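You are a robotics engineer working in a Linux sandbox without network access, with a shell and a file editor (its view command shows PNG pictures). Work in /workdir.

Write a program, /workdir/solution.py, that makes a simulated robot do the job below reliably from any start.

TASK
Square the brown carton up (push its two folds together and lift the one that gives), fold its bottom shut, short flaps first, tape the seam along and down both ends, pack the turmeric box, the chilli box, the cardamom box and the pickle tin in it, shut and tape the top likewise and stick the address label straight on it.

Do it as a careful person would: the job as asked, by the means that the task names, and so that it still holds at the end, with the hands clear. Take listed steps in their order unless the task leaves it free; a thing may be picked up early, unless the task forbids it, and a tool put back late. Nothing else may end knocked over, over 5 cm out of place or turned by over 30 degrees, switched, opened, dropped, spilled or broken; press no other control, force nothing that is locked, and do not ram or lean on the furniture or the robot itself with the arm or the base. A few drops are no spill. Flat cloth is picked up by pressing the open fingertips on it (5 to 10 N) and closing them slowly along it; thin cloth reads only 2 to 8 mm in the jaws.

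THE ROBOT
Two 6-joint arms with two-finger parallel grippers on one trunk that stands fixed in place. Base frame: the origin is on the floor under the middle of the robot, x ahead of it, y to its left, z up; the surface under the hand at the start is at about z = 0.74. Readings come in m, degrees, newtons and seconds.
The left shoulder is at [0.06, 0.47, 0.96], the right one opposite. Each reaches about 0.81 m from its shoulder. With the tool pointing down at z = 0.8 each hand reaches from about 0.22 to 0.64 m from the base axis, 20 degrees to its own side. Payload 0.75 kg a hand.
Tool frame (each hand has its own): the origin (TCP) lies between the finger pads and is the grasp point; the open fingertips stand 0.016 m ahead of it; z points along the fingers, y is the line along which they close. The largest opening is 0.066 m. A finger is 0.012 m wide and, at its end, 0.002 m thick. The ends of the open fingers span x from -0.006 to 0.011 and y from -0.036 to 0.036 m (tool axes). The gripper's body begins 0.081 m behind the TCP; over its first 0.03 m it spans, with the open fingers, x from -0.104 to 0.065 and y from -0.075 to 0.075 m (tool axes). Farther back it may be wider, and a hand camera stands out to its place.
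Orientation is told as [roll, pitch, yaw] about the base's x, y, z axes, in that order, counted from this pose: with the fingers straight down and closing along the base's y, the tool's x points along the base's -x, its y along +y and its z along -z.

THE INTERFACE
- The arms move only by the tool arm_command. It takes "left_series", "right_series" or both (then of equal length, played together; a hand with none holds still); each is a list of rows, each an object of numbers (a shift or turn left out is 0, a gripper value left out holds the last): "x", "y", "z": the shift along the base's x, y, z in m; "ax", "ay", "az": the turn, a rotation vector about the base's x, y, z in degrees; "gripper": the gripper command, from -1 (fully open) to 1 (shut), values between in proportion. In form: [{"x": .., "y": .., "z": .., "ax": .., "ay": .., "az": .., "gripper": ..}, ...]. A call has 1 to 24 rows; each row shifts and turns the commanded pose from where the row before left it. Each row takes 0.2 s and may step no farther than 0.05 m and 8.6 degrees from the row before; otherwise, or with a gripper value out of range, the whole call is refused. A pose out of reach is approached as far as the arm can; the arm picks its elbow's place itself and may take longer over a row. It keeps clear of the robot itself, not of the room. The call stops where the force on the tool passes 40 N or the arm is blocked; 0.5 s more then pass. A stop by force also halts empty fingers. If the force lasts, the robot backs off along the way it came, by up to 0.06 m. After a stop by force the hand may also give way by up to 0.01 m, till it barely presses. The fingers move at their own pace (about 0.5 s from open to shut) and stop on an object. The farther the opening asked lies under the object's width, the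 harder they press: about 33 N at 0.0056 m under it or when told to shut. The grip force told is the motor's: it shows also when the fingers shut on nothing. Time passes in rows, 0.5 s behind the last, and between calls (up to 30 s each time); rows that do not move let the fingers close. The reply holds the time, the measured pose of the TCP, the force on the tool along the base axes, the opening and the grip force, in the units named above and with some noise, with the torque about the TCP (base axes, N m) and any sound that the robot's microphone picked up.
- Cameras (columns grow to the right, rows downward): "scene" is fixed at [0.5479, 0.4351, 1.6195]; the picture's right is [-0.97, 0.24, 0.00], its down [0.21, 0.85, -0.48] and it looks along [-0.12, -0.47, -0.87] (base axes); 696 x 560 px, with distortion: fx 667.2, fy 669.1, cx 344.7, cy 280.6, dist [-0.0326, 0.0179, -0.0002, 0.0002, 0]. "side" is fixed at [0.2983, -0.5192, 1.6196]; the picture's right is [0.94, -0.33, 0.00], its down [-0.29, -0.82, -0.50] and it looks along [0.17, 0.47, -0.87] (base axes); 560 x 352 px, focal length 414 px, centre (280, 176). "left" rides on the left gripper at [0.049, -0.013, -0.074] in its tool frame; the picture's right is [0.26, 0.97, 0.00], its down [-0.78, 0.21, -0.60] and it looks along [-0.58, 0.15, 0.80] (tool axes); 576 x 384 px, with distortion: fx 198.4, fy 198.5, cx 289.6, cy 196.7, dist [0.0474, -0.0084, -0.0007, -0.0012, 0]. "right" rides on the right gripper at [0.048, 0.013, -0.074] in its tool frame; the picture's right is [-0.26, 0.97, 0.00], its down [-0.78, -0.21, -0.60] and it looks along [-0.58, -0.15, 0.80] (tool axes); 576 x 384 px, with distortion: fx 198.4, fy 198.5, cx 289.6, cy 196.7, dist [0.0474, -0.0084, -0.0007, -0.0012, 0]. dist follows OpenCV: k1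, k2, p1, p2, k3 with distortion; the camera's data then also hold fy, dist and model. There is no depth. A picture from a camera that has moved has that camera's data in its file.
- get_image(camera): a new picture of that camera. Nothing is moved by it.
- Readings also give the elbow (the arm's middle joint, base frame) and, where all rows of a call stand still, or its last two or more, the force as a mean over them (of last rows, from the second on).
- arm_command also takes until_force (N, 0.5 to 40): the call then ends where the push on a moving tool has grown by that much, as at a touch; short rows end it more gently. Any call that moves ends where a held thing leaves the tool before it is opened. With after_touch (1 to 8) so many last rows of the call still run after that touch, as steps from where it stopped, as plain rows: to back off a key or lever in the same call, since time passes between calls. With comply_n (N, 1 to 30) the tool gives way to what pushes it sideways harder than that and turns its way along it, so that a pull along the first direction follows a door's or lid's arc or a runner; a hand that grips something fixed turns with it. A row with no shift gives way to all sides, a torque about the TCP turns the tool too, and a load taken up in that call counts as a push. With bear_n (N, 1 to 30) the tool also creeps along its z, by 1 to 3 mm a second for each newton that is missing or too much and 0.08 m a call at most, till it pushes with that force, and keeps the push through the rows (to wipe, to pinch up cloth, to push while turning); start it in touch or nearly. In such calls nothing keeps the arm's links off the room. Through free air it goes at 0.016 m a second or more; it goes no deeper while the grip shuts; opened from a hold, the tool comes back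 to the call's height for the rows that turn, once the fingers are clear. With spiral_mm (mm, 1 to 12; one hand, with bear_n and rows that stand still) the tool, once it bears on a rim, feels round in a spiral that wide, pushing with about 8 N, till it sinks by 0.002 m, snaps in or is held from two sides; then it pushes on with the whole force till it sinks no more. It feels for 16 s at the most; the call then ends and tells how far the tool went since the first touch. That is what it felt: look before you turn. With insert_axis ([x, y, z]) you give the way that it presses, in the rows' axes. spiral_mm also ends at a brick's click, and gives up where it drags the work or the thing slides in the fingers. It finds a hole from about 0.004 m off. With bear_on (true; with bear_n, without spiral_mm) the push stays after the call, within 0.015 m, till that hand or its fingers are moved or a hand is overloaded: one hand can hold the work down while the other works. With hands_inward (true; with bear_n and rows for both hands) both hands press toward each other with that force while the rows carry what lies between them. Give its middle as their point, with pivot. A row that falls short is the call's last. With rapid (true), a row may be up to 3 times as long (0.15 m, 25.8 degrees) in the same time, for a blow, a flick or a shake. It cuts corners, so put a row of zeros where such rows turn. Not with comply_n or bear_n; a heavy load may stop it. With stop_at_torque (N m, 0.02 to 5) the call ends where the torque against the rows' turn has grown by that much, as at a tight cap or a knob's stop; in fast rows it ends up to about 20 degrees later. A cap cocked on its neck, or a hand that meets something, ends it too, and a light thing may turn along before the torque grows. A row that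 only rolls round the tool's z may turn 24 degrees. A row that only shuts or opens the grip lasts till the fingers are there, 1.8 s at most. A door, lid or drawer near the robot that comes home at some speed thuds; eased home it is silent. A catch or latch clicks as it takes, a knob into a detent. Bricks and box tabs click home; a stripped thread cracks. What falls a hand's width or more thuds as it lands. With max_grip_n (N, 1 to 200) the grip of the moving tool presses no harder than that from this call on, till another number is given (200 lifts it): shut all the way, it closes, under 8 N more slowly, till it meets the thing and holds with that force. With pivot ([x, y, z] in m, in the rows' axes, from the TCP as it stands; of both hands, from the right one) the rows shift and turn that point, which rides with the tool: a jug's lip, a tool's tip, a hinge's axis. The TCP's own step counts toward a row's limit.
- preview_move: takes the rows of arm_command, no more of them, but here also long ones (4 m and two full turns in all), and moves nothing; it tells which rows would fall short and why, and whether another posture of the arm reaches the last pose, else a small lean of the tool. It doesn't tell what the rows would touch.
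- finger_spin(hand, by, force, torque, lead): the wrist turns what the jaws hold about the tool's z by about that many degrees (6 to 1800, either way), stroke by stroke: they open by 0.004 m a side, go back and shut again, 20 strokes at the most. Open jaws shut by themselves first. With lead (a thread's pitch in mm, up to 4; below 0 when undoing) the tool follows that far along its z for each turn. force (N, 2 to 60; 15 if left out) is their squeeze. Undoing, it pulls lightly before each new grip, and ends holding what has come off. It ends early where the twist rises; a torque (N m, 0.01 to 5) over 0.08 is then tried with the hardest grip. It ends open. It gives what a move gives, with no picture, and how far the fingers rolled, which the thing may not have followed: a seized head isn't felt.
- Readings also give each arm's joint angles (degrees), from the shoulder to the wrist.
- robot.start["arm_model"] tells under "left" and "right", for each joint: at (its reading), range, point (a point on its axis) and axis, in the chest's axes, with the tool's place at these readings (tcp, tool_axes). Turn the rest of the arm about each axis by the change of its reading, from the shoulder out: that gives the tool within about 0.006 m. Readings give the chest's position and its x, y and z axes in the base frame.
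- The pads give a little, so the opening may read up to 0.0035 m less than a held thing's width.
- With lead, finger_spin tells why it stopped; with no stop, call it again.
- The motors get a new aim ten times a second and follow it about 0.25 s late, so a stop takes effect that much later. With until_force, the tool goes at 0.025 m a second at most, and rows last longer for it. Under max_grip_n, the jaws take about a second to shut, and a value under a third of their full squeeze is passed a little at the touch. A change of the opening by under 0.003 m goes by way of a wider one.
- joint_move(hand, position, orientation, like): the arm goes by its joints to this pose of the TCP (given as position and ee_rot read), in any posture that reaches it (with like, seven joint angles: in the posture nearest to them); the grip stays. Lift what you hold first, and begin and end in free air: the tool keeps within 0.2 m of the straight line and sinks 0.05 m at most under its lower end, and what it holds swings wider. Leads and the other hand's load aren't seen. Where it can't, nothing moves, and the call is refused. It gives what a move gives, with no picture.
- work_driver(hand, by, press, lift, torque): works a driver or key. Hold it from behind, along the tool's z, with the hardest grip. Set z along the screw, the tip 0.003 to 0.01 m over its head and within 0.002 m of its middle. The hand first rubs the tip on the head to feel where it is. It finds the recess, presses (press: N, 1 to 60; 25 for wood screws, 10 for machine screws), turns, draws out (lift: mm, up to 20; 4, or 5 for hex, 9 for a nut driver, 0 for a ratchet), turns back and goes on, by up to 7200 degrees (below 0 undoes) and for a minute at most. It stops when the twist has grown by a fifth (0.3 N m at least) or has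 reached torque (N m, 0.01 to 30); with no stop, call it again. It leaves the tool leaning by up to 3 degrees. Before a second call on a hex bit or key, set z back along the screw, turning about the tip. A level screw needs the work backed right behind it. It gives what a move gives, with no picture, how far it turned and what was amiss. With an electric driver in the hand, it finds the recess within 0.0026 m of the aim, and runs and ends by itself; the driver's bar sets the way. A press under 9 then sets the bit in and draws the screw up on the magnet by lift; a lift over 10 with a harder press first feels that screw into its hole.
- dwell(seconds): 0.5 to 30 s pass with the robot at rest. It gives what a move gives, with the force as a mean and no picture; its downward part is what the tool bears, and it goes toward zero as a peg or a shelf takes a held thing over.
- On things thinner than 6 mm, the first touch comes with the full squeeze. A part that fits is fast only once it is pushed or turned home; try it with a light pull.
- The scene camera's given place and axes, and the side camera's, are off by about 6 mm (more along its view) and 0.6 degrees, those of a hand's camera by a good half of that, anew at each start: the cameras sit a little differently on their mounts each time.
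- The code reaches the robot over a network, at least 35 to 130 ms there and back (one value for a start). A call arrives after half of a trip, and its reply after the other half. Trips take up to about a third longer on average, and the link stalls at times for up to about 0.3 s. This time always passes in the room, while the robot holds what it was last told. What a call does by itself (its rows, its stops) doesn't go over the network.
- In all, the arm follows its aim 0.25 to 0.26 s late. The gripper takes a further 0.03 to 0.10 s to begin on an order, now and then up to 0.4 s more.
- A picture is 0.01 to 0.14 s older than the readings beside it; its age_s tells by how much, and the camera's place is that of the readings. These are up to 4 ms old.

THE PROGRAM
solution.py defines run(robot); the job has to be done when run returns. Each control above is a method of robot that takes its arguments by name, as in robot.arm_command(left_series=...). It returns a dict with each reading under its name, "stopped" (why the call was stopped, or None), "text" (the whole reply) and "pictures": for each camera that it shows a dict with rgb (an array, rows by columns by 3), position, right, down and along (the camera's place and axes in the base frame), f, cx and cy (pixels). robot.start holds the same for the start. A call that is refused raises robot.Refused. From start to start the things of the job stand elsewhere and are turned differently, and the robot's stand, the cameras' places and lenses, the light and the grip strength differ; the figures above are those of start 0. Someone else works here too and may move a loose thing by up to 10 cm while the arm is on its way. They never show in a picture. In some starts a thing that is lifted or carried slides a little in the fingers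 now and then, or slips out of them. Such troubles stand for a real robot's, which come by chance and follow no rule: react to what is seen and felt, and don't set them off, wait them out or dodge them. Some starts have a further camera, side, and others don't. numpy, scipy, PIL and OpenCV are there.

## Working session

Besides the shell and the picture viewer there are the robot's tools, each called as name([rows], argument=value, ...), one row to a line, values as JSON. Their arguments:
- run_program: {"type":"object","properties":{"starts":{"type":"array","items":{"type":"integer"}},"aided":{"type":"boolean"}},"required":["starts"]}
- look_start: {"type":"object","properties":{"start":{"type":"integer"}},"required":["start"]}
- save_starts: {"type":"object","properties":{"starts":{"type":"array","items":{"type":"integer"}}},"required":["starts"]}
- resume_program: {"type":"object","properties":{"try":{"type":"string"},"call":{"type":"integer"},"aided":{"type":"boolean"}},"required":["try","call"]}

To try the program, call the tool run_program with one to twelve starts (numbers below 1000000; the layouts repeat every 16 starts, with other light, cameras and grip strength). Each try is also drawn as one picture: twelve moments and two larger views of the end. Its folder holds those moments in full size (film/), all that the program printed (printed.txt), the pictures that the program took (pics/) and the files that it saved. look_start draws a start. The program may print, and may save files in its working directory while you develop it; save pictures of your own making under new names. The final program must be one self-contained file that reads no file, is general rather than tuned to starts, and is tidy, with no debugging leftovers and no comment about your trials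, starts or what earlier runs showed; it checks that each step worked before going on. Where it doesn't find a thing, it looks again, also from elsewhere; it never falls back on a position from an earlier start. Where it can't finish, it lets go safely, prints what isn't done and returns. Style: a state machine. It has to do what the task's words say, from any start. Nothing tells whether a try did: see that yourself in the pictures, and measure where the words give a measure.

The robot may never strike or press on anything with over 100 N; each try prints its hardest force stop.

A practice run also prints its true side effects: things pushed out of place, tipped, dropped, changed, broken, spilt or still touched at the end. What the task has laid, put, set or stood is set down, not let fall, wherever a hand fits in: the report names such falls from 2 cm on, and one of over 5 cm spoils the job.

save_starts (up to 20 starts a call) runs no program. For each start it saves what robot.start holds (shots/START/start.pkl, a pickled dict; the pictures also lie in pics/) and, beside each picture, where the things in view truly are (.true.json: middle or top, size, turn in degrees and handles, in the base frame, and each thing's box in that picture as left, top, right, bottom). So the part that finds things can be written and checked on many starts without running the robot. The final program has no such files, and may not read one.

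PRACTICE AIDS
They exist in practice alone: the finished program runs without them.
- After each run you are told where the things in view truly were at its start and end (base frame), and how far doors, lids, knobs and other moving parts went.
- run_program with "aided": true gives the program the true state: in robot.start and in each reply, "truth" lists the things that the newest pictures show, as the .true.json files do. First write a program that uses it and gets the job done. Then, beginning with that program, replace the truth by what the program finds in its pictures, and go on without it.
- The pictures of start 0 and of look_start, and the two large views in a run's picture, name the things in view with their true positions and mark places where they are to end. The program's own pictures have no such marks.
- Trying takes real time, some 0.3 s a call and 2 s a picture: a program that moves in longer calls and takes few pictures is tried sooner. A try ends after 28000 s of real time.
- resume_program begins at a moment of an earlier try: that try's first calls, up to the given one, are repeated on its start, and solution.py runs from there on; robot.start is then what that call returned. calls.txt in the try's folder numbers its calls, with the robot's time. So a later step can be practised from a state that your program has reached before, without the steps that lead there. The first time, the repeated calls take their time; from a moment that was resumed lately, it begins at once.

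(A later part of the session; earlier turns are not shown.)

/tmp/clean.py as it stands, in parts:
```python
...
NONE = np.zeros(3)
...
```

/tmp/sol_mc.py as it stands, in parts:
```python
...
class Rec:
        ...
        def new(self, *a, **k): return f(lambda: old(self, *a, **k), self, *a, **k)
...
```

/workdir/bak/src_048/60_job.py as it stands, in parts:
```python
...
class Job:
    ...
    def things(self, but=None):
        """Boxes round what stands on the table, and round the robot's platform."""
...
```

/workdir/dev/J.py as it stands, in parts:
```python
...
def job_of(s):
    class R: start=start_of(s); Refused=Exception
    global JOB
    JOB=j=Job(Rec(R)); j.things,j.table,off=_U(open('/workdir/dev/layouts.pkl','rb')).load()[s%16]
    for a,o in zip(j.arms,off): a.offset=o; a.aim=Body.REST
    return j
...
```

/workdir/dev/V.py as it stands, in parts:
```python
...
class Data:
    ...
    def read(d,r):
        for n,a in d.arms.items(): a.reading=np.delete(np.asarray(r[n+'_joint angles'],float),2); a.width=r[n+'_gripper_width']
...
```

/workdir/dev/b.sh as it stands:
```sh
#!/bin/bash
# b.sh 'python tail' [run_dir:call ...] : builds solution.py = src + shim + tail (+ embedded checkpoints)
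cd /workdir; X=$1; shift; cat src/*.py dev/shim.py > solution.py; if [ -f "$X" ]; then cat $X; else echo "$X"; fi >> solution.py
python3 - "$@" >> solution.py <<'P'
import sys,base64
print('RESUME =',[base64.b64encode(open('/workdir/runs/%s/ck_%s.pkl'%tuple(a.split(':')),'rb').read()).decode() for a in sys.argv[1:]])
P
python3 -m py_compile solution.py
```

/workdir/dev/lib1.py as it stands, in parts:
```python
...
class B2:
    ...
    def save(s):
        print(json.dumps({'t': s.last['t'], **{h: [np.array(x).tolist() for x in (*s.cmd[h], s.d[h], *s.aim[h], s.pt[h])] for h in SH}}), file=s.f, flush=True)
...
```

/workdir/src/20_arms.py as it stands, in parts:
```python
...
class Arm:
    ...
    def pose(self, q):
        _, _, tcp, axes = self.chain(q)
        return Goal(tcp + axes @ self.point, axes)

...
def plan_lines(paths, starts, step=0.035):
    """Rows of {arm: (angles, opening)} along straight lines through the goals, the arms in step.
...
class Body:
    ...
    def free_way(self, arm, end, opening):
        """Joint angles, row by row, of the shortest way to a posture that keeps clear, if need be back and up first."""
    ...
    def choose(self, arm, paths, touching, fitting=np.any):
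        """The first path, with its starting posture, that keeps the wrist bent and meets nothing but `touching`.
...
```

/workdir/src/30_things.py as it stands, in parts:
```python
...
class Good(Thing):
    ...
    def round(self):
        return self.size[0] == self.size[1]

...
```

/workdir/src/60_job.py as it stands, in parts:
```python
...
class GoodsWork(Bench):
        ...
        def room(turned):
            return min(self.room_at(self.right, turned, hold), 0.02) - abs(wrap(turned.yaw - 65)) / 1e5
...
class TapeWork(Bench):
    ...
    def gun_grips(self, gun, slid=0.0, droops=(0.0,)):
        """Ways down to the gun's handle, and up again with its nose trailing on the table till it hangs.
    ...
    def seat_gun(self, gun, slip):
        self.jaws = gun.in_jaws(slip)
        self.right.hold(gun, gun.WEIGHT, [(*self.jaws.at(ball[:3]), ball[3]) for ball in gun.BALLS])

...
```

View /workdir/v/b.png

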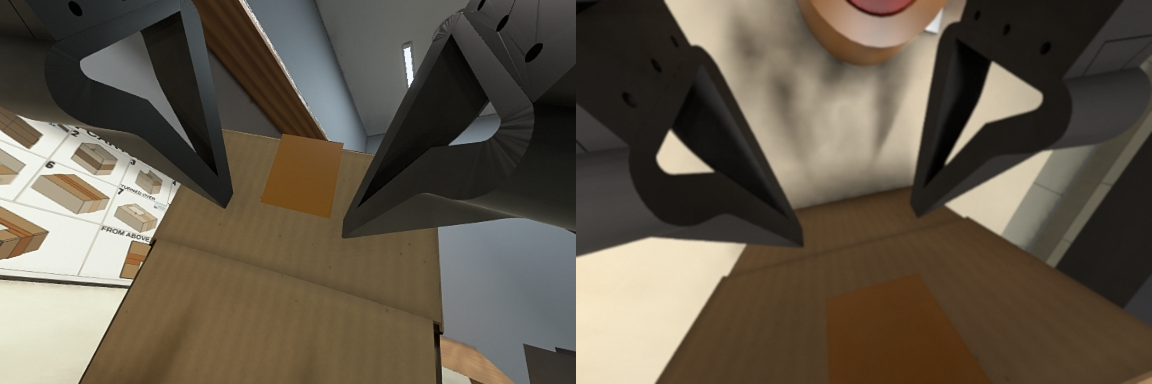

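```bash
cd /workdir && python3 - <<'E'
from PIL import Image
W=Image.new('RGB',(1392,1120))
for i,f in enumerate(['666_scene','690_scene','710_scene','731_scene']):
    W.paste(Image.open(f'/workdir/runs/079_start116/pics/{f}.png').convert('RGB'),(696*(i%2),560*(i//2)))
W.save('/workdir/v/b.png')
E
sed -n 255,420p src/20_arms.py
```

```text
            self.start_afresh(arm)

    def take(self, reply):
        for arm in self.arms:
            arm.reading = np.delete(np.asarray(reply[arm.name + "_joint angles"], float), 2)
            arm.width = reply[arm.name + "_gripper_width"]
        self.time = reply["t"]
        self.heard += str(reply.get("heard") or "")

    @staticmethod
    def start_afresh(arm):
        arm.settle()
        arm.aim = arm.reading + arm.offset

    def play(self, rows, **options):
        """Send planned rows; tells whether they ran to their end."""
        for first in range(0, len(rows), 24):
            part, began = rows[first:first + 24], self.time
            series = {arm.name + "_series": [arm.row(*row[arm]) for row in part] for arm in part[0]}
            reply = self.robot.arm_command(**series, **options)
            self.take(reply)
            if reply["stopped"] or self.time - began < 0.2 * len(part):
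                for arm in part[0]:
                    self.start_afresh(arm)
                return False
        return True

    def move(self, left=None, right=None, step=0.035, may_stop=False, **options):
        """Go along straight lines through a goal, or a list of goals, for either hand."""
        paths = {arm: [path] if isinstance(path, Goal) else path
                 for arm, path in zip(self.arms, (left, right)) if path is not None}
        rows = plan_lines(paths, {arm: arm.aim for arm in paths}, step)
        if rows is None:
            raise Trouble("a move leads out of reach")
        ended = self.play(rows, **options)
        if not ended and not may_stop:
            raise Trouble("a move was stopped")
        return ended

    def move_one(self, arm, path, **options):
        return self.move(**{arm.name: path}, **options)

    def retreat(self, arm, *paths):
        """Follow the first of these paths that is in reach, as far as it goes."""
        self.move_one(arm, arm.first_possible([*paths, [arm.by(NONE)]]), step=0.015, may_stop=True)

    def correct(self, *arms):
        """In free air, take out what the hands have come to rest beside their goals."""
        for _ in range(2):
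            off = [arm for arm in arms if norm(arm.now.place - arm.goal.place) > 0.0025]
            for arm in arms:
                arm.settle()
            if not off:
                return
            goals = {arm.name: arm.goal for arm in off}
            for arm in off:
                self.start_afresh(arm)
            self.move(**goals)

    def room(self, arm, q, opening):
        """How near the arm in this posture comes to things or to the other arm."""
        other = self.right if arm is self.left else self.left
        mine, theirs = arm.balls(q, opening), other.balls(other.aim, other.width)
        gaps = np.linalg.norm(mine[:, None, :3] - theirs[:, :3], axis=2) - mine[:, 3:] - theirs[:, 3]
        return min(clearance(mine, self.obstacles()), float(gaps.min()) - 0.015)

    def free_way(self, arm, end, opening):
        """Joint angles, row by row, of the shortest way to a posture that keeps clear, if need be back and up first."""
        def ways_out(q):
            place, axes = arm.pose(q)[:2]
            inwards, back = unit((arm.shoulder - place) * vec(1, 1, 0)), -axes[:, 2] * 0.06

            def moved(shift):
                near = (arm.follow(q, Goal(place + shift + inwards * nearer, axes)) for nearer in (0, 0.05, 0.1))
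                return next((p for p in near if p is not None), q + vec(0, -110 * shift[2], 0, 0, 0, 0))
            return [[q], [q, moved(back)]] + [way for up in (0.06, 0.13, 0.22) for way in
                                              ([q, moved(UP * up)], [q, moved(back), moved(back + UP * up)])]

        @lru_cache(maxsize=None)
        def spare_between(*postures):
            """The room beyond what is wanted, which is the more the farther the hand is from both ends."""
            spare = 1.0
            for q in plan_swing(arm, np.array(postures)):
                room = self.room(arm, q, opening) / (2 if abs(q[4]) < 14 else 1)
                wanted = min(0.04, *(there + norm(arm.pose(q).place - place) / 6 for place, there in ends))
                spare = min(spare, room - wanted if room > least else -1)
            return spare
        ends = [(arm.pose(q).place, self.room(arm, q, opening)) for q in (arm.aim, end)]
        least, best = min(0.01, *(there for _, there in ends)) - 0.005, (-1, None)
        ways = [out + middle + home[::-1]
                for out, middle, home in product(ways_out(arm.aim), ([], [self.REST]), ways_out(end))]
        for way in sorted(ways, key=lambda postures: np.linalg.norm(np.diff(postures, axis=0), axis=1).sum()):
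            spare = min(spare_between(tuple(a), tuple(b)) for a, b in zip(way, way[1:]))
            if spare > best[0] + 0.002:
                best = spare, way
            if spare > -0.005:
                break
        if best[1] is None:
            raise Trouble("no free way for the %s arm" % arm.name)
        return plan_swing(arm, best[1])

    def swing(self, arm, end, opening=None):
        """Go through free air to a posture."""
        way = self.free_way(arm, end, max(arm.width, opening or 0))
        bent = np.array([abs(q[4] - arm.offset[4]) > 14 for q in way])
        for rows in np.split(way, np.flatnonzero(np.diff(bent)) + 1):
            stretched = abs(rows[0][4] - arm.offset[4]) <= 14
            if not (self.by_joints(arm, rows[-1]) if stretched else self.play([{arm: (q, opening)} for q in rows])):
                raise Trouble("the %s arm was stopped on its way" % arm.name)
        arm.settle()

    def swing_both(self, *ends):
        """Take both arms at once, in an upward bow, to postures high over the table and each on its own side."""
        count = max(len(plan_swing(arm, [arm.aim, end])) for arm, end in zip(self.arms, ends))
        bow = vec(0, -min(count * 0.6, 12), 0, 0, 0, 0)
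        rows = [{arm: (arm.aim + (end - arm.aim) * part + bow * sin(180 * part), None if arm.held else WIDE)
                 for arm, end in zip(self.arms, ends)} for part in np.linspace(0, 1, int(count * 1.2) + 2)[1:]]
        if not self.play(rows + rows[-1:]):
            raise Trouble("an arm was stopped on its way")

    def by_joints(self, arm, q):
        """Go straight to a posture by the joints, as a nearly stretched wrist must; tells whether it got there."""
        tcp, axes = arm.chain(q - arm.offset)[2:]
        told = Rotation.from_matrix(axes @ np.diag([-1.0, 1, -1])).as_euler("xyz", degrees=True)
        reply = self.robot.joint_move(hand=arm.name, position=tcp.tolist(), orientation=told.tolist(),
                                      like=np.insert(q - arm.offset, 2, 0).tolist())
        self.take(reply)
        arm.aim, arm.told = q, (tcp, axes)
        if reply["stopped"]:
            self.start_afresh(arm)
        return not reply["stopped"]

    def choose(self, arm, paths, touching, fitting=np.any):
        """The first path, with its starting posture, that keeps the wrist bent and meets nothing but `touching`.

        Failing that, the one that comes nearest to it; None if none can be followed.
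        """
        best, boxes = None, self.obstacles(touching, "table")
        for path in paths:
            for q in sorted(filter(fitting, arm.postures(path[0])), key=lambda p: np.abs(p - arm.aim).sum()):
                postures = [row[arm][0] for row in plan_lines({arm: path}, {arm: q}) or ()]
                room = min((clearance(arm.balls(p, path[0].opening or arm.width), boxes) for p in postures), default=-1)
                if room > -0.016:
                    lack = max(18 - min(abs(p[4]) for p in postures), 0) + max(0.004 - room, 0) * 3000
                    if not lack:
                        return path, q
                    if best is None or lack < best[0] - 1:
                        best = lack, path, q
        return best and best[1:]

    def approach(self, arm, paths, touching="carton", fitting=np.any):
        """Go through free air to the start of the best of these paths, and give that path."""
        chosen = self.choose(arm, paths, touching, fitting)
        if not chosen:
            raise Trouble("the %s arm has no way to the %s" % (arm.name, touching))
        path, q = chosen
        self.swing(arm, q, path[0].opening)
        self.correct(arm)
        return path

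    def rest(self, *arms):
        for arm in arms:
            if np.abs(arm.aim - self.REST).max() > 10:
                self.swing(arm, self.REST)
```

View /workdir/v/b.png

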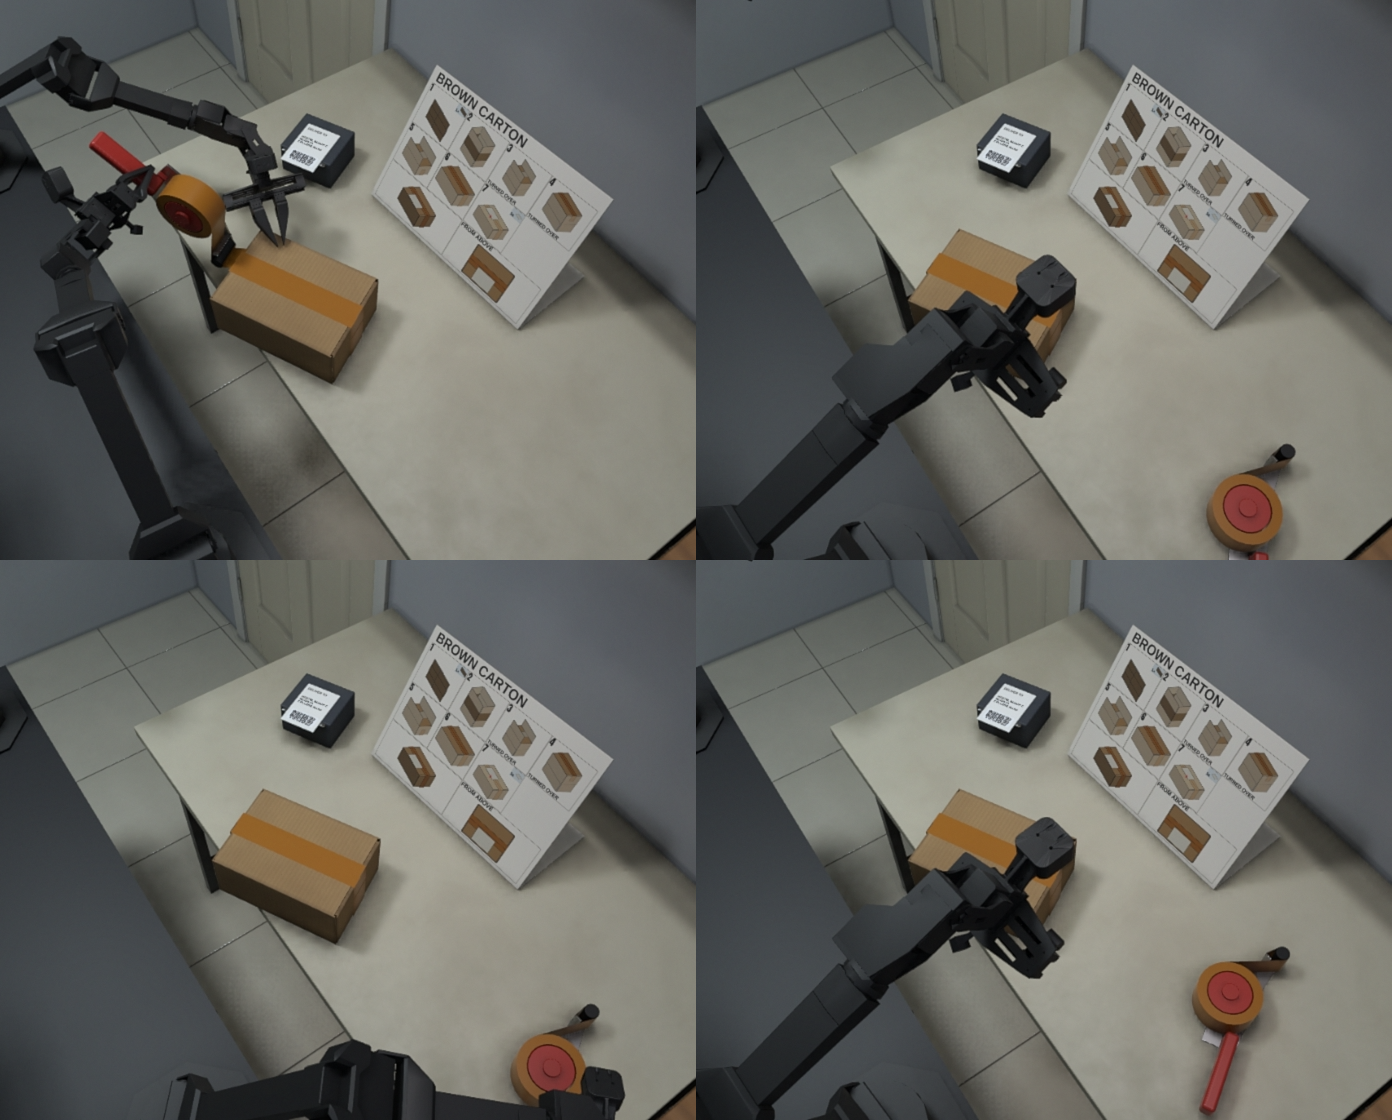

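```bash
cd /workdir; cat dev/dry.sh; cat dev/J.py | head -60; grep -n "def plan_swing" -A16 src/20_arms.py
```

```text
#!/bin/bash
cd /workdir; export OMP_NUM_THREADS=1 OPENBLAS_NUM_THREADS=1; printf '%s\n' "$@" | xargs -P2 -I{} sh -c 'python3 dev/dry2.py {} 2>&1 | uniq | head -${H:-4} | sed "s/^/{}: /" | cut -c1-330'
exec(open('/workdir/dev/V.py').read())
def job_of(s):
    class R: start=start_of(s); Refused=Exception
    global JOB
    JOB=j=Job(Rec(R)); j.things,j.table,off=_U(open('/workdir/dev/layouts.pkl','rb')).load()[s%16]
    for a,o in zip(j.arms,off): a.offset=o; a.aim=Body.REST
    return j
def ck(run,c=None):
    global JOB
    fs=sorted(glob.glob(f'/workdir/runs/{run}/ck_*.pkl'),key=lambda f:int(f.split('ck_')[1][:-4])); f=fs[-1] if c is None else f'/workdir/runs/{run}/ck_{c}.pkl'
    JOB=j=_U(open(f,'rb')).load()[1]; return j
def views_of(run,j,a,b):
    o=[]
    for s in shots(run):
        if a<=s['call']<=b:
            for arm in j.arms: arm.reading=np.delete(np.asarray(s['read'][arm.name+'_joint angles'],float),2); arm.width=s['read'][arm.name+'_gripper_width']
            v=View(j.eyes.cameras[s['camera']],s['pic']); v.call=s['call']; v.truth={t['name']:t for t in s['truth'] or []}; o.append(v)
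    return o
def logline(run,pat): return [l for l in open(f'/workdir/runs/{run}/log.txt') if pat in l]
def ck_after(run,c):
    cs=sorted(int(f.split('ck_')[1][:-4]) for f in glob.glob(f'/workdir/runs/{run}/ck_*.pkl')); return ck(run,next((k for k in cs if k>=c),cs[-1]))
def faces(run,c,px=1000):
    """rectified right end | top | left end from the views up to call c"""
    j=ck_after(run,c); V=views_of(run,j,c-len(j.eyes.cameras)+1,c); C=j.carton; e=(C.LENGTH+C.BOARD)/2; T=np.arange(-.07,.07,1/px); o=[]
    for P,n in (([(-e,u) for u in np.arange(-.09,.004,1/px)],-C.along),([(a,.006) for a in np.arange(-e,e,1/px)],UP),([(e,u) for u in np.arange(.004,-.09,-1/px)],C.along)):
        G=np.array([C.at(a,0,u) for a,u in P])[None]+T[:,None,None]*C.across
        v=max(V,key=lambda v:unit(v.place-G.mean((0,1)))@n*v.holds(v.project(G)).mean()); im=v.colours(v.project(G)); o+=[im*150/np.median(im[...,0]),np.full((len(T),3,3),255.)]
    return np.hstack(o)
234:def plan_swing(arm, postures):
235-    """Joint angles, row by row, straight from each posture to the next."""
236-    rows = []
237-    for start, end in zip(postures, postures[1:]):
238-        poses = [arm.chain(q)[2:] for q in np.linspace(start, end, 9)]
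239-        pace = max(max(norm(b[0] - a[0]) / 0.042, norm(rotvec(b[1] @ a[1].T)) / 7.5) for a, b in zip(poses, poses[1:]))
240-        rows += list(np.linspace(start, end, int(max(8 * pace, np.abs(end - start).max() / 11)) + 2)[1:])
241-    return rows
242-
243-
244-class Body:
245-    """Both arms, moved through the robot's controls."""
246-    REST = vec(5, -35, 105, 0, 80, 0)
247-
248-    def __init__(self, robot, obstacles):
249-        self.robot = robot
250-        self.obstacles = obstacles
```

```bash
cd /workdir && dev/b.sh /tmp/std.txt >/dev/null; ls -d runs/07[3-8]* | tr '\n' ' '; cat dev/dry2.py | head -120
```

```text
runs/073_start60 runs/073_start62 runs/073_start63 runs/073_start64 runs/073_start65 runs/073_start66 runs/073_start67 runs/073_start70 runs/073_start72 runs/073_start74 runs/073_start75 runs/073_start77 runs/074_start76 runs/074_start78 runs/074_start79 runs/074_start80 runs/074_start81 runs/074_start82 runs/074_start83 runs/074_start84 runs/074_start85 runs/074_start86 runs/074_start87 runs/074_start88 runs/075_start100 runs/075_start89 runs/075_start90 runs/075_start91 runs/075_start92 runs/075_start93 runs/075_start94 runs/075_start95 runs/075_start96 runs/075_start97 runs/075_start98 runs/075_start99 runs/076_start10 runs/076_start14 runs/076_start5 runs/076_start7 runs/077_start101 runs/077_start102 runs/077_start103 runs/077_start104 runs/077_start105 runs/077_start106 runs/077_start107 runs/077_start108 runs/077_start109 runs/077_start110 runs/077_start111 runs/077_start112 runs/078_start104 """dry run of solution.py on a kinematic fake: dry2.py START [START...] or run:call"""
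import sys,os,pickle,numpy as np,json,glob,types,traceback,time
arg=sys.argv[1]; D='/tmp/dry/'+arg.replace(':','_'); os.makedirs(D,exist_ok=True); os.chdir(D)
M=types.ModuleType('solution'); sys.modules['solution']=M; M.DRY=True; exec(compile(open('/workdir/solution.py').read(),'/workdir/solution.py','exec'),M.__dict__)
ST=int(arg.split(':')[0].split('start')[-1])
class Fake:
    class Refused(Exception): pass
    def __init__(s):
        s.start=pickle.load(open('/workdir/shots/%d/start.pkl'%(ST%32),'rb'))
        if ':' in arg:
            r,c=arg.split(':'); s.start.update(M._U(open(f'/workdir/runs/{r}/ck_{c}.pkl','rb')).load()[2])
        s.L=dict(s.start); s.A={h:M.Arm(h) for h in ('left','right')}; s.q={h:np.delete(s.start[h+'_joint angles'],2) for h in s.A}
        for a in s.A.values(): a.point=np.zeros(3); a.LOW=a.LOW-4; a.HIGH=a.HIGH+4
        s.c={h:s.A[h].pose(s.q[h]) for h in s.A}
    def arm_command(s,**k):
        names=[f.name for f in traceback.extract_stack()]
        for h,a in s.A.items():
            for r in k.get(h+'_series',[]):
                s.c[h]=M.Goal(s.c[h].place+[r.get(x,0) for x in 'xyz'],M.turn([r.get('a'+x,0) for x in 'xyz'])@s.c[h].axes)
                P=a.postures(s.c[h])
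                if not P: M.log('  !! fake: out of reach',h,M.ii(s.q[h]))
                c=min(P or [s.q[h]],key=lambda q:abs(q-s.q[h]).sum()); s.q[h]=np.clip(s.q[h],c-a.FRICTION,c+a.FRICTION)
                if 'gripper' in r:
                    w=round((1-r['gripper'])*.033,4)
                    if w==0:
                        f=sys._getframe()
                        while f and f.f_code.co_name!='lift_good': f=f.f_back
                        w=f.f_locals['good'].size[1] if f else .0217 if 'take_gun' in names or 'pick_up_fallen_gun' in names else .0024 if 'crease_long_flap' in names else .0065 if 'fold_short_flaps' in names else 0
                    s.L[h+'_gripper_width']=w
            s.L[h+'_joint angles']=list(np.insert(s.q[h],2,0))
        s.L['t']=round(s.L['t']+.2*len(k.get('left_series') or k.get('right_series'))+.8,1); s.L['stopped']=None; s.L['heard']='rip' if 'draw_tape' in names else ''
        return dict(s.L)
    def joint_move(s,hand,like,**k):
        s.q[hand]=np.delete(like,2); s.c[hand]=s.A[hand].pose(s.q[hand]); s.L[hand+'_joint angles']=like; s.L['t']+=2; return dict(s.L)
    def dwell(s,**k): return dict(s.L)
    def get_image(s,**k): s.pics=getattr(s,'pics',0)+1; return {'pictures':s.start.get('pictures')}
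M.ST=ST; exec(open("/workdir/dev/mock.py").read(),M.__dict__)
F=Fake(); M.run(F); print(arg,'dry ok, t',F.L['t'],'pics',F.pics,'cpu %.0f'%time.process_time(), dict(M.SEEN))
```

```bash
cd /workdir && cat > /tmp/pb.py <<'E'
exec(open('/workdir/dev/J.py').read())
for s in (116,113,104):
    j=job_of(s); arm=j.right; b=j.body
    gun=j.things.pop('gun'); j.seat_gun(gun,np.zeros(6)); arm.point=NONE; arm.width=.0217
    c=j.things['carton']=j.work_place; c.upright=True; c.flaps=np.full(4,90.)
    print(s,gun, [ (k,v) for k,v in j.things.items() if 'leaf' in k or 'sheet' in k])
    arm.aim=j.HANGING[0]
    path,q=b.choose(arm,j.gun_grips(gun,0,(0,)),'carton',wrist_for_gun)
    end=plan_lines({arm:path},{arm:q})[-1][arm][0]
    for a,e in ((j.HANGING[1],j.HANGING[0]),(j.HANGING[0],end)):
        arm.aim=a; print('--')
        for r in b.free_way(arm,e,.0217):
            p=arm.pose(r); ax=p.axes@j.jaws.axes
            print(np.round(r).astype(int),np.round(p.place,3),'nose',np.round(ax[:,0],2),'room %.3f'%b.room(arm,r,.0217))
E
python3 /tmp/pb.py | cut -c1-250
```

```text
Traceback (most recent call last):
  File "/tmp/pb.py", line 3, in <module>
    j=job_of(s); arm=j.right; b=j.body
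  File "<string>", line 3, in job_of
  File "<string>", line 3, in R
  File "<string>", line 2, in start_of
FileNotFoundError: [Errno 2] No such file or directory: '/workdir/shots/116/start.pkl'
```

```bash
cd /workdir && sed -i 's/for s in (116,113,104)/for s in (4,1)/' /tmp/pb.py && python3 /tmp/pb.py | cut -c1-250
```

```text
4 Gun(x=np.float64(0.5278279134011729), y=np.float64(-0.6571872728135638), yaw=np.float64(28.29867713732597), table=np.float64(0.7390227624854318)) []
--
[  0 -13 110 -79 -22  79] [ 0.533 -0.393  1.221] nose [-0.05  0.03 -1.  ] room 0.188
[  1 -11 108 -79 -15  80] [ 0.552 -0.414  1.213] nose [-0.08  0.03 -1.  ] room 0.192
[  1  -9 106 -80  -7  82] [ 0.568 -0.436  1.207] nose [-0.11  0.03 -0.99] room 0.199
[  1  -7 104 -80   0  83] [ 0.58  -0.459  1.2  ] nose [-0.13  0.04 -0.99] room 0.207
[  2  -4 102 -81   8  84] [ 0.59  -0.481  1.194] nose [-0.15  0.05 -0.99] room 0.218
[  2  -2 100 -81  15  85] [ 0.596 -0.504  1.189] nose [-0.16  0.07 -0.99] room 0.229
[  2   0  98 -82  23  87] [ 0.599 -0.525  1.184] nose [-0.16  0.08 -0.98] room 0.240
[  3   2  96 -82  30  88] [ 0.599 -0.545  1.18 ] nose [-0.16  0.09 -0.98] room 0.240
[  3   4  94 -83  38  89] [ 0.597 -0.564  1.177] nose [-0.15  0.1  -0.98] room 0.237
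--
[  2   5  99 -88  40  96] [ 0.587 -0.579  1.143] nose [-0.17  0.12 -0.98] room 0.204
[  2   6 103 -92  43 104] [ 0.576 -0.592  1.113] nose [-0.17  0.13 -0.98] room 0.174
[  1   6 108 -97  45 111] [ 0.563 -0.604  1.085] nose [-0.16  0.14 -0.98] room 0.146
[   0    7  113 -101   48  118] [ 0.548 -0.614  1.059] nose [-0.16  0.14 -0.98] room 0.120
[  -1    8  117 -106   50  126] [ 0.533 -0.623  1.036] nose [-0.14  0.14 -0.98] room 0.096
[  -1    9  122 -111   52  133] [ 0.517 -0.63   1.014] nose [-0.13  0.14 -0.98] room 0.074
[  -2   10  127 -115   55  141] [ 0.5   -0.634  0.995] nose [-0.11  0.13 -0.98] room 0.054
1 Gun(x=np.float64(0.510265896776668), y=np.float64(-0.6188530445706877), yaw=np.float64(9.41939221465814), table=np.float64(0.7388652825239599)) []
--
[  0 -13 110 -79 -22  79] [ 0.533 -0.393  1.221] nose [-0.05  0.03 -1.  ] room 0.190
[  1 -11 108 -79 -15  80] [ 0.552 -0.414  1.213] nose [-0.08  0.03 -1.  ] room 0.195
[  1  -9 106 -80  -7  82] [ 0.568 -0.436  1.207] nose [-0.11  0.03 -0.99] room 0.202
[  1  -7 104 -80   0  83] [ 0.58  -0.459  1.2  ] nose [-0.13  0.04 -0.99] room 0.211
[  2  -4 102 -81   8  84] [ 0.59  -0.481  1.194] nose [-0.15  0.05 -0.99] room 0.221
[  2  -2 100 -81  15  85] [ 0.596 -0.504  1.189] nose [-0.16  0.07 -0.99] room 0.233
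[  2   0  98 -82  23  87] [ 0.599 -0.525  1.184] nose [-0.16  0.08 -0.98] room 0.245
[  3   2  96 -82  30  88] [ 0.599 -0.545  1.18 ] nose [-0.16  0.09 -0.98] room 0.240
[  3   4  94 -83  38  89] [ 0.597 -0.564  1.177] nose [-0.15  0.1  -0.98] room 0.237
--
[  3   5  99 -88  40  96] [ 0.587 -0.575  1.143] nose [-0.17  0.12 -0.98] room 0.204
[  2   5 104 -92  43 104] [ 0.576 -0.584  1.112] nose [-0.17  0.13 -0.98] room 0.174
[  2   6 109 -97  45 111] [ 0.562 -0.593  1.084] nose [-0.17  0.14 -0.98] room 0.146
[   2    7  114 -102   48  119] [ 0.548 -0.6    1.059] nose [-0.16  0.14 -0.98] room 0.120
[   2    7  119 -106   50  126] [ 0.532 -0.605  1.035] nose [-0.15  0.13 -0.98] room 0.096
[   1    8  123 -111   53  134] [ 0.516 -0.609  1.014] nose [-0.13  0.13 -0.98] room 0.074
[   1    8  128 -116   55  141] [ 0.5   -0.611  0.994] nose [-0.12  0.13 -0.98] room 0.054
```

```bash
cd /workdir && python3 - <<'E'
import glob
for d in sorted(glob.glob('runs/079*'))+['runs/077_start104']:
    L=[l.split() for l in open(d+'/calls.txt')]
    for i,l in enumerate(L):
        if l[3]=='joint_move':
            print(d[-3:],l[0],' '.join('%s%.1f'%(L[k][3][0],float(L[k][1])-float(L[k-1][1])) for k in range(i-3,min(i+9,len(L)))))
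E
ls runs/079_start116/film; grep -l "XX\|!!" runs/06[5-9]*/log.txt runs/07*/log.txt | xargs grep -h -i "left the\|slip\|leaves" | cut -c1-200 | head -30
```

```text
113 109 g0.1 g0.1 a3.4 j1.4 a3.4 a0.8 a4.7 a0.8 g0.1 g0.0 g0.1 g0.1
113 184 a1.0 a0.9 a1.5 j1.4 a3.0 a0.8 a0.9 a3.4 a1.3 a1.4 a1.4 g0.0
113 209 a2.4 a2.0 a1.2 j1.3 a1.1 g0.1 g0.0 g0.1 g0.1 a4.1 a0.9 g0.1
113 263 a3.8 a1.5 a0.9 j1.4 a1.4 a2.0 a0.8 a5.4 a2.8 a1.1 a1.0 a1.4
113 283 g0.1 g0.1 a3.0 j1.4 a2.2 a0.8 a0.7 a5.5 a1.2 a1.0 g0.1 g0.1
113 316 g0.0 a4.5 a3.0 j1.5 a3.2 a0.8 g0.0 g0.1 g0.1 a1.2 a1.6 a1.5
113 483 a1.3 a3.0 a3.2 j1.3 a2.6 a0.8 a0.8 a4.3 a0.7 g0.1 g0.1 g0.1
113 553 a1.0 a1.1 a3.0 j1.4 a1.3 a0.8 a0.9 a3.4 a1.0 a1.3 a1.4 g0.1
113 580 a2.4 a2.0 a1.3 j1.4 a1.1 g0.1 g0.1 g0.1 g0.1 a3.0 a0.8 g0.0
113 634 a3.0 a2.2 a0.8 j1.3 a1.4 a2.2 a0.8 a5.4 a2.8 a1.2 a1.0 a1.4
113 659 g0.1 g0.0 a1.8 j1.3 a3.2 a0.8 a1.5 a1.0 a2.8 a1.4 a0.8 a2.2
113 668 a1.4 a0.8 a2.2 j1.4 a5.4 a2.2 a0.7 g0.1 g0.1 g0.1 g0.1 g0.9
114 93 g0.0 g0.1 a3.8 j1.4 a3.2 a0.8 a0.7 a5.8 a0.7 g0.1 g0.0 g0.1
114 166 a0.9 a1.0 a1.5 j1.3 a2.8 a0.7 a0.8 a3.4 a0.9 a1.4 a1.3 g0.1
114 191 a1.9 a2.0 a1.2 j1.3 a1.0 g0.1 g0.0 g0.1 g0.1 a4.1 a0.7 g0.1
114 245 a4.0 a1.8 a0.7 j1.4 a1.3 a2.0 a0.8 a5.4 a2.3 a1.2 a0.9 a1.4
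114 266 g0.0 g0.1 a2.6 j1.3 a2.2 a0.8 a0.7 a5.5 a1.2 a0.7 g0.1 g0.0
114 299 g0.1 a4.7 a2.8 j1.5 a2.7 a0.8 g0.0 g0.1 g0.0 a1.2 a1.6 a1.4
114 465 a1.3 a2.9 a3.5 j1.4 a1.7 a0.8 a1.0 a4.2 a0.8 g0.0 g0.1 g0.0
114 540 a1.0 a1.0 a2.9 j1.3 a1.3 a0.8 a0.7 a3.4 a1.5 a1.3 a1.4 g0.0
114 566 a2.2 a2.0 a1.3 j1.4 a0.9 g0.1 g0.0 g0.1 g0.0 a2.9 a0.7 g0.1
114 619 a3.4 a2.0 a0.7 j1.4 a1.5 a1.7 a0.8 a5.4 a2.3 a1.2 a1.0 a1.3
114 643 g0.0 g0.1 a3.0 j1.2 a2.0 a0.7 a0.8 a1.5 a1.0 a2.8 a1.4 a0.7
114 676 a2.8 a2.0 a1.6 j1.2 a3.3 g0.1 g0.1 g0.0 g0.1 g0.1 g0.1 g0.0
115 94 g0.1 g0.1 a4.6 j1.3 a3.1 a0.8 a5.8 a0.8 a0.7 a0.8 g0.0 g0.1
115 189 a1.0 a1.0 a1.5 j1.2 a3.0 a0.7 a0.8 a3.4 a0.9 a1.4 a1.4 g0.0
115 216 a2.1 a1.8 a1.2 j1.2 a1.2 g0.1 g0.0 g0.1 g0.1 a4.1 a0.7 g0.1
115 271 a3.5 a1.9 a1.0 j1.2 a1.4 a2.0 a0.7 a0.8 a5.4 a2.4 a1.2 a1.7
115 293 g0.1 g0.1 a3.1 j1.2 a2.2 a0.7 a0.8 a5.5 a1.2 a0.7 g0.1 g0.1
115 324 g0.1 a4.5 a3.4 j1.5 a2.4 a0.8 g0.0 g0.1 g0.1 a1.2 a0.7 a0.8
115 485 a0.7 a3.0 a3.8 j1.4 a1.7 a1.0 a0.7 a4.9 a0.7 a0.8 g0.1 g0.0
115 555 a1.0 a1.0 a2.8 j1.4 a1.4 a0.7 a0.8 a3.4 a0.9 a1.4 a1.4 g0.0
115 583 a2.4 a1.8 a1.1 j1.2 a1.2 g0.1 g0.0 g0.1 g0.0 a2.9 a0.8 a0.8
115 639 a3.0 a2.0 a1.0 j1.2 a1.3 a2.0 a0.8 a5.5 a2.4 a1.2 a1.0 a1.3
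115 673 a0.8 a6.4 a2.1 j1.4 a1.4 a0.8 a0.8 g0.1 g0.0 g0.1 g0.1 g0.9
115 698 a2.6 a2.0 a1.2 j1.3 a3.0 g0.0 g0.1 g0.1 g0.0 g0.1 g0.1 g0.1
116 126 g0.1 g0.1 a4.0 j1.4 a3.4 a0.8 a0.8 a5.2 a0.8 g0.1 g0.1 g0.1
116 215 a1.0 a1.0 a1.7 j1.2 a3.0 a0.8 a0.9 a3.4 a2.1 a1.4 a1.6 g0.1
116 240 a1.8 a2.1 a1.2 j1.4 a1.2 g0.1 g0.0 g0.1 g0.1 a4.1 a0.8 g0.1
116 291 a3.8 a1.6 a0.8 j1.4 a1.4 a2.0 a0.8 a5.5 a2.9 a1.2 a1.0 a1.4
116 310 g0.1 g0.1 a2.9 j1.4 a2.2 a0.8 a5.6 a1.2 a0.8 g0.0 g0.1 g0.1
116 340 g0.1 a4.6 a2.8 j1.6 a2.8 a0.7 a0.8 g0.1 g0.1 g0.1 a1.2 a0.8
116 501 a0.8 a3.0 a3.4 j1.4 a1.8 a0.8 a0.8 a4.3 a0.8 g0.1 g0.1 g0.0
116 572 a1.0 a1.0 a2.8 j1.4 a1.4 a0.8 a3.4 a1.5 a1.3 a1.5 g0.0 g0.1
116 596 a2.0 a2.1 a1.4 j1.3 a1.0 g0.1 g0.1 g0.1 g0.0 a3.1 a0.8 g0.1
116 648 a3.4 a2.0 a0.9 j1.4 a1.4 a2.3 d1.1 a1.3 a1.2 a1.6 a4.7 a1.3
116 732 g0.1 g0.1 a2.4 j1.3 a2.6 a0.8 a1.6 a1.0 a2.8 a1.4 a0.8 a2.4
116 741 a1.4 a0.8 a2.4 j1.3 a5.4 a2.5 a0.8 a1.0 g0.1 g0.0 g0.1 g0.1
104 108 g0.1 g0.1 a3.5 j1.4 a3.2 a0.9 a5.7 a0.8 a0.7 g0.1 g0.1 g0.1
104 185 a0.9 a1.0 a1.5 j1.3 a2.9 a0.8 a0.7 a3.4 a1.0 a1.4 a1.3 g0.1
104 208 a4.7 a1.7 a2.9 j1.3 a1.2 g0.1 g0.1 g0.0 g0.1 a4.0 a0.7 g0.1
104 261 a4.1 a1.7 a1.0 j1.3 a3.0 a1.6 a0.7 d1.1 a1.3 a1.2 a1.0 a4.8
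104 298 g0.1 g0.1 a2.9 j1.4 a2.2 a0.7 a0.8 a5.5 a1.2 a0.8 g0.0 g0.1
104 331 g0.1 g0.1 a2.5 j1.4 a3.6 a5.1 a0.8 g0.0 g0.1 g0.1 a1.2 a1.6
104 483 a1.3 a3.0 a3.6 j1.3 a1.9 a0.8 a0.8 a4.3 a0.7 g0.1 g0.1 g0.0
104 557 a0.9 a1.0 a3.0 j1.2 a1.4 a0.8 a0.7 a3.4 a1.0 a1.3 a1.4 g0.1
104 855 g0.1 g0.1 a15.1 j1.2 a1.8 a0.7 a0.8 a4.7 a0.7 g0.1 g0.1 g0.1
104 882 a1.1 a1.6 a1.2 j1.2 a2.4 a4.3
00_0s.png
01_128s.png
02_244s.png
03_390s.png
04_597s.png
05_744s.png
06_792s.png
07_862s.png
08_961s.png
09_1038s.png
10_1067s.png
11_1106s.png
  !! arm_command 189 280.9 stopped in row 9 (right hand): the held thing left the tool; the commanded pose is now the measured one | 
  !! arm_command 362 532.1 stopped in row 9 (right hand): the held thing left the tool; the commanded pose is now the measured one | 
  !! arm_command 642 917.4 stopped in row 10 (right hand): the held thing left the tool; the commanded pose is now the measured one | 
  !! arm_command 195 289.6 stopped in row 16 (right hand): the held thing left the tool; the commanded pose is now the measured one | 
  !! joint_move 222 325.2 stopped (right hand): the held thing left the tool; the commanded pose is now the measured one | 
  !! arm_command 397 603.7 stopped in row 1 (right hand): the held thing left the tool; the commanded pose is now the measured one | 
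  !! arm_command 460 700.4 stopped in row 4 (right hand): the held thing left the tool; the commanded pose is now the measured one | 
  !! arm_command 53 90.0 stopped in row 4 (left hand): the held thing left the tool; the commanded pose is now the measured one | 
  !! arm_command 88 141.3 stopped in row 3 (left hand): the held thing left the tool; the commanded pose is now the measured one | 
  !! arm_command 124 196.3 stopped in row 4 (left hand): the held thing left the tool; the commanded pose is now the measured one | 
  !! arm_command 644 931.5 stopped in row 1 (right hand): the held thing left the tool; the commanded pose is now the measured one | 
  !! arm_command 544 790.6 stopped in row 9 (right hand): the held thing left the tool; the commanded pose is now the measured one | 
  !! arm_command 351 532.5 stopped in row 4 (left hand): the held thing left the tool; the commanded pose is now the measured one | 
```

```bash
cd /workdir && cat src/*.py > solution.py && cmp solution.py bak/solution_079.py && echo same
```

```text
same
```

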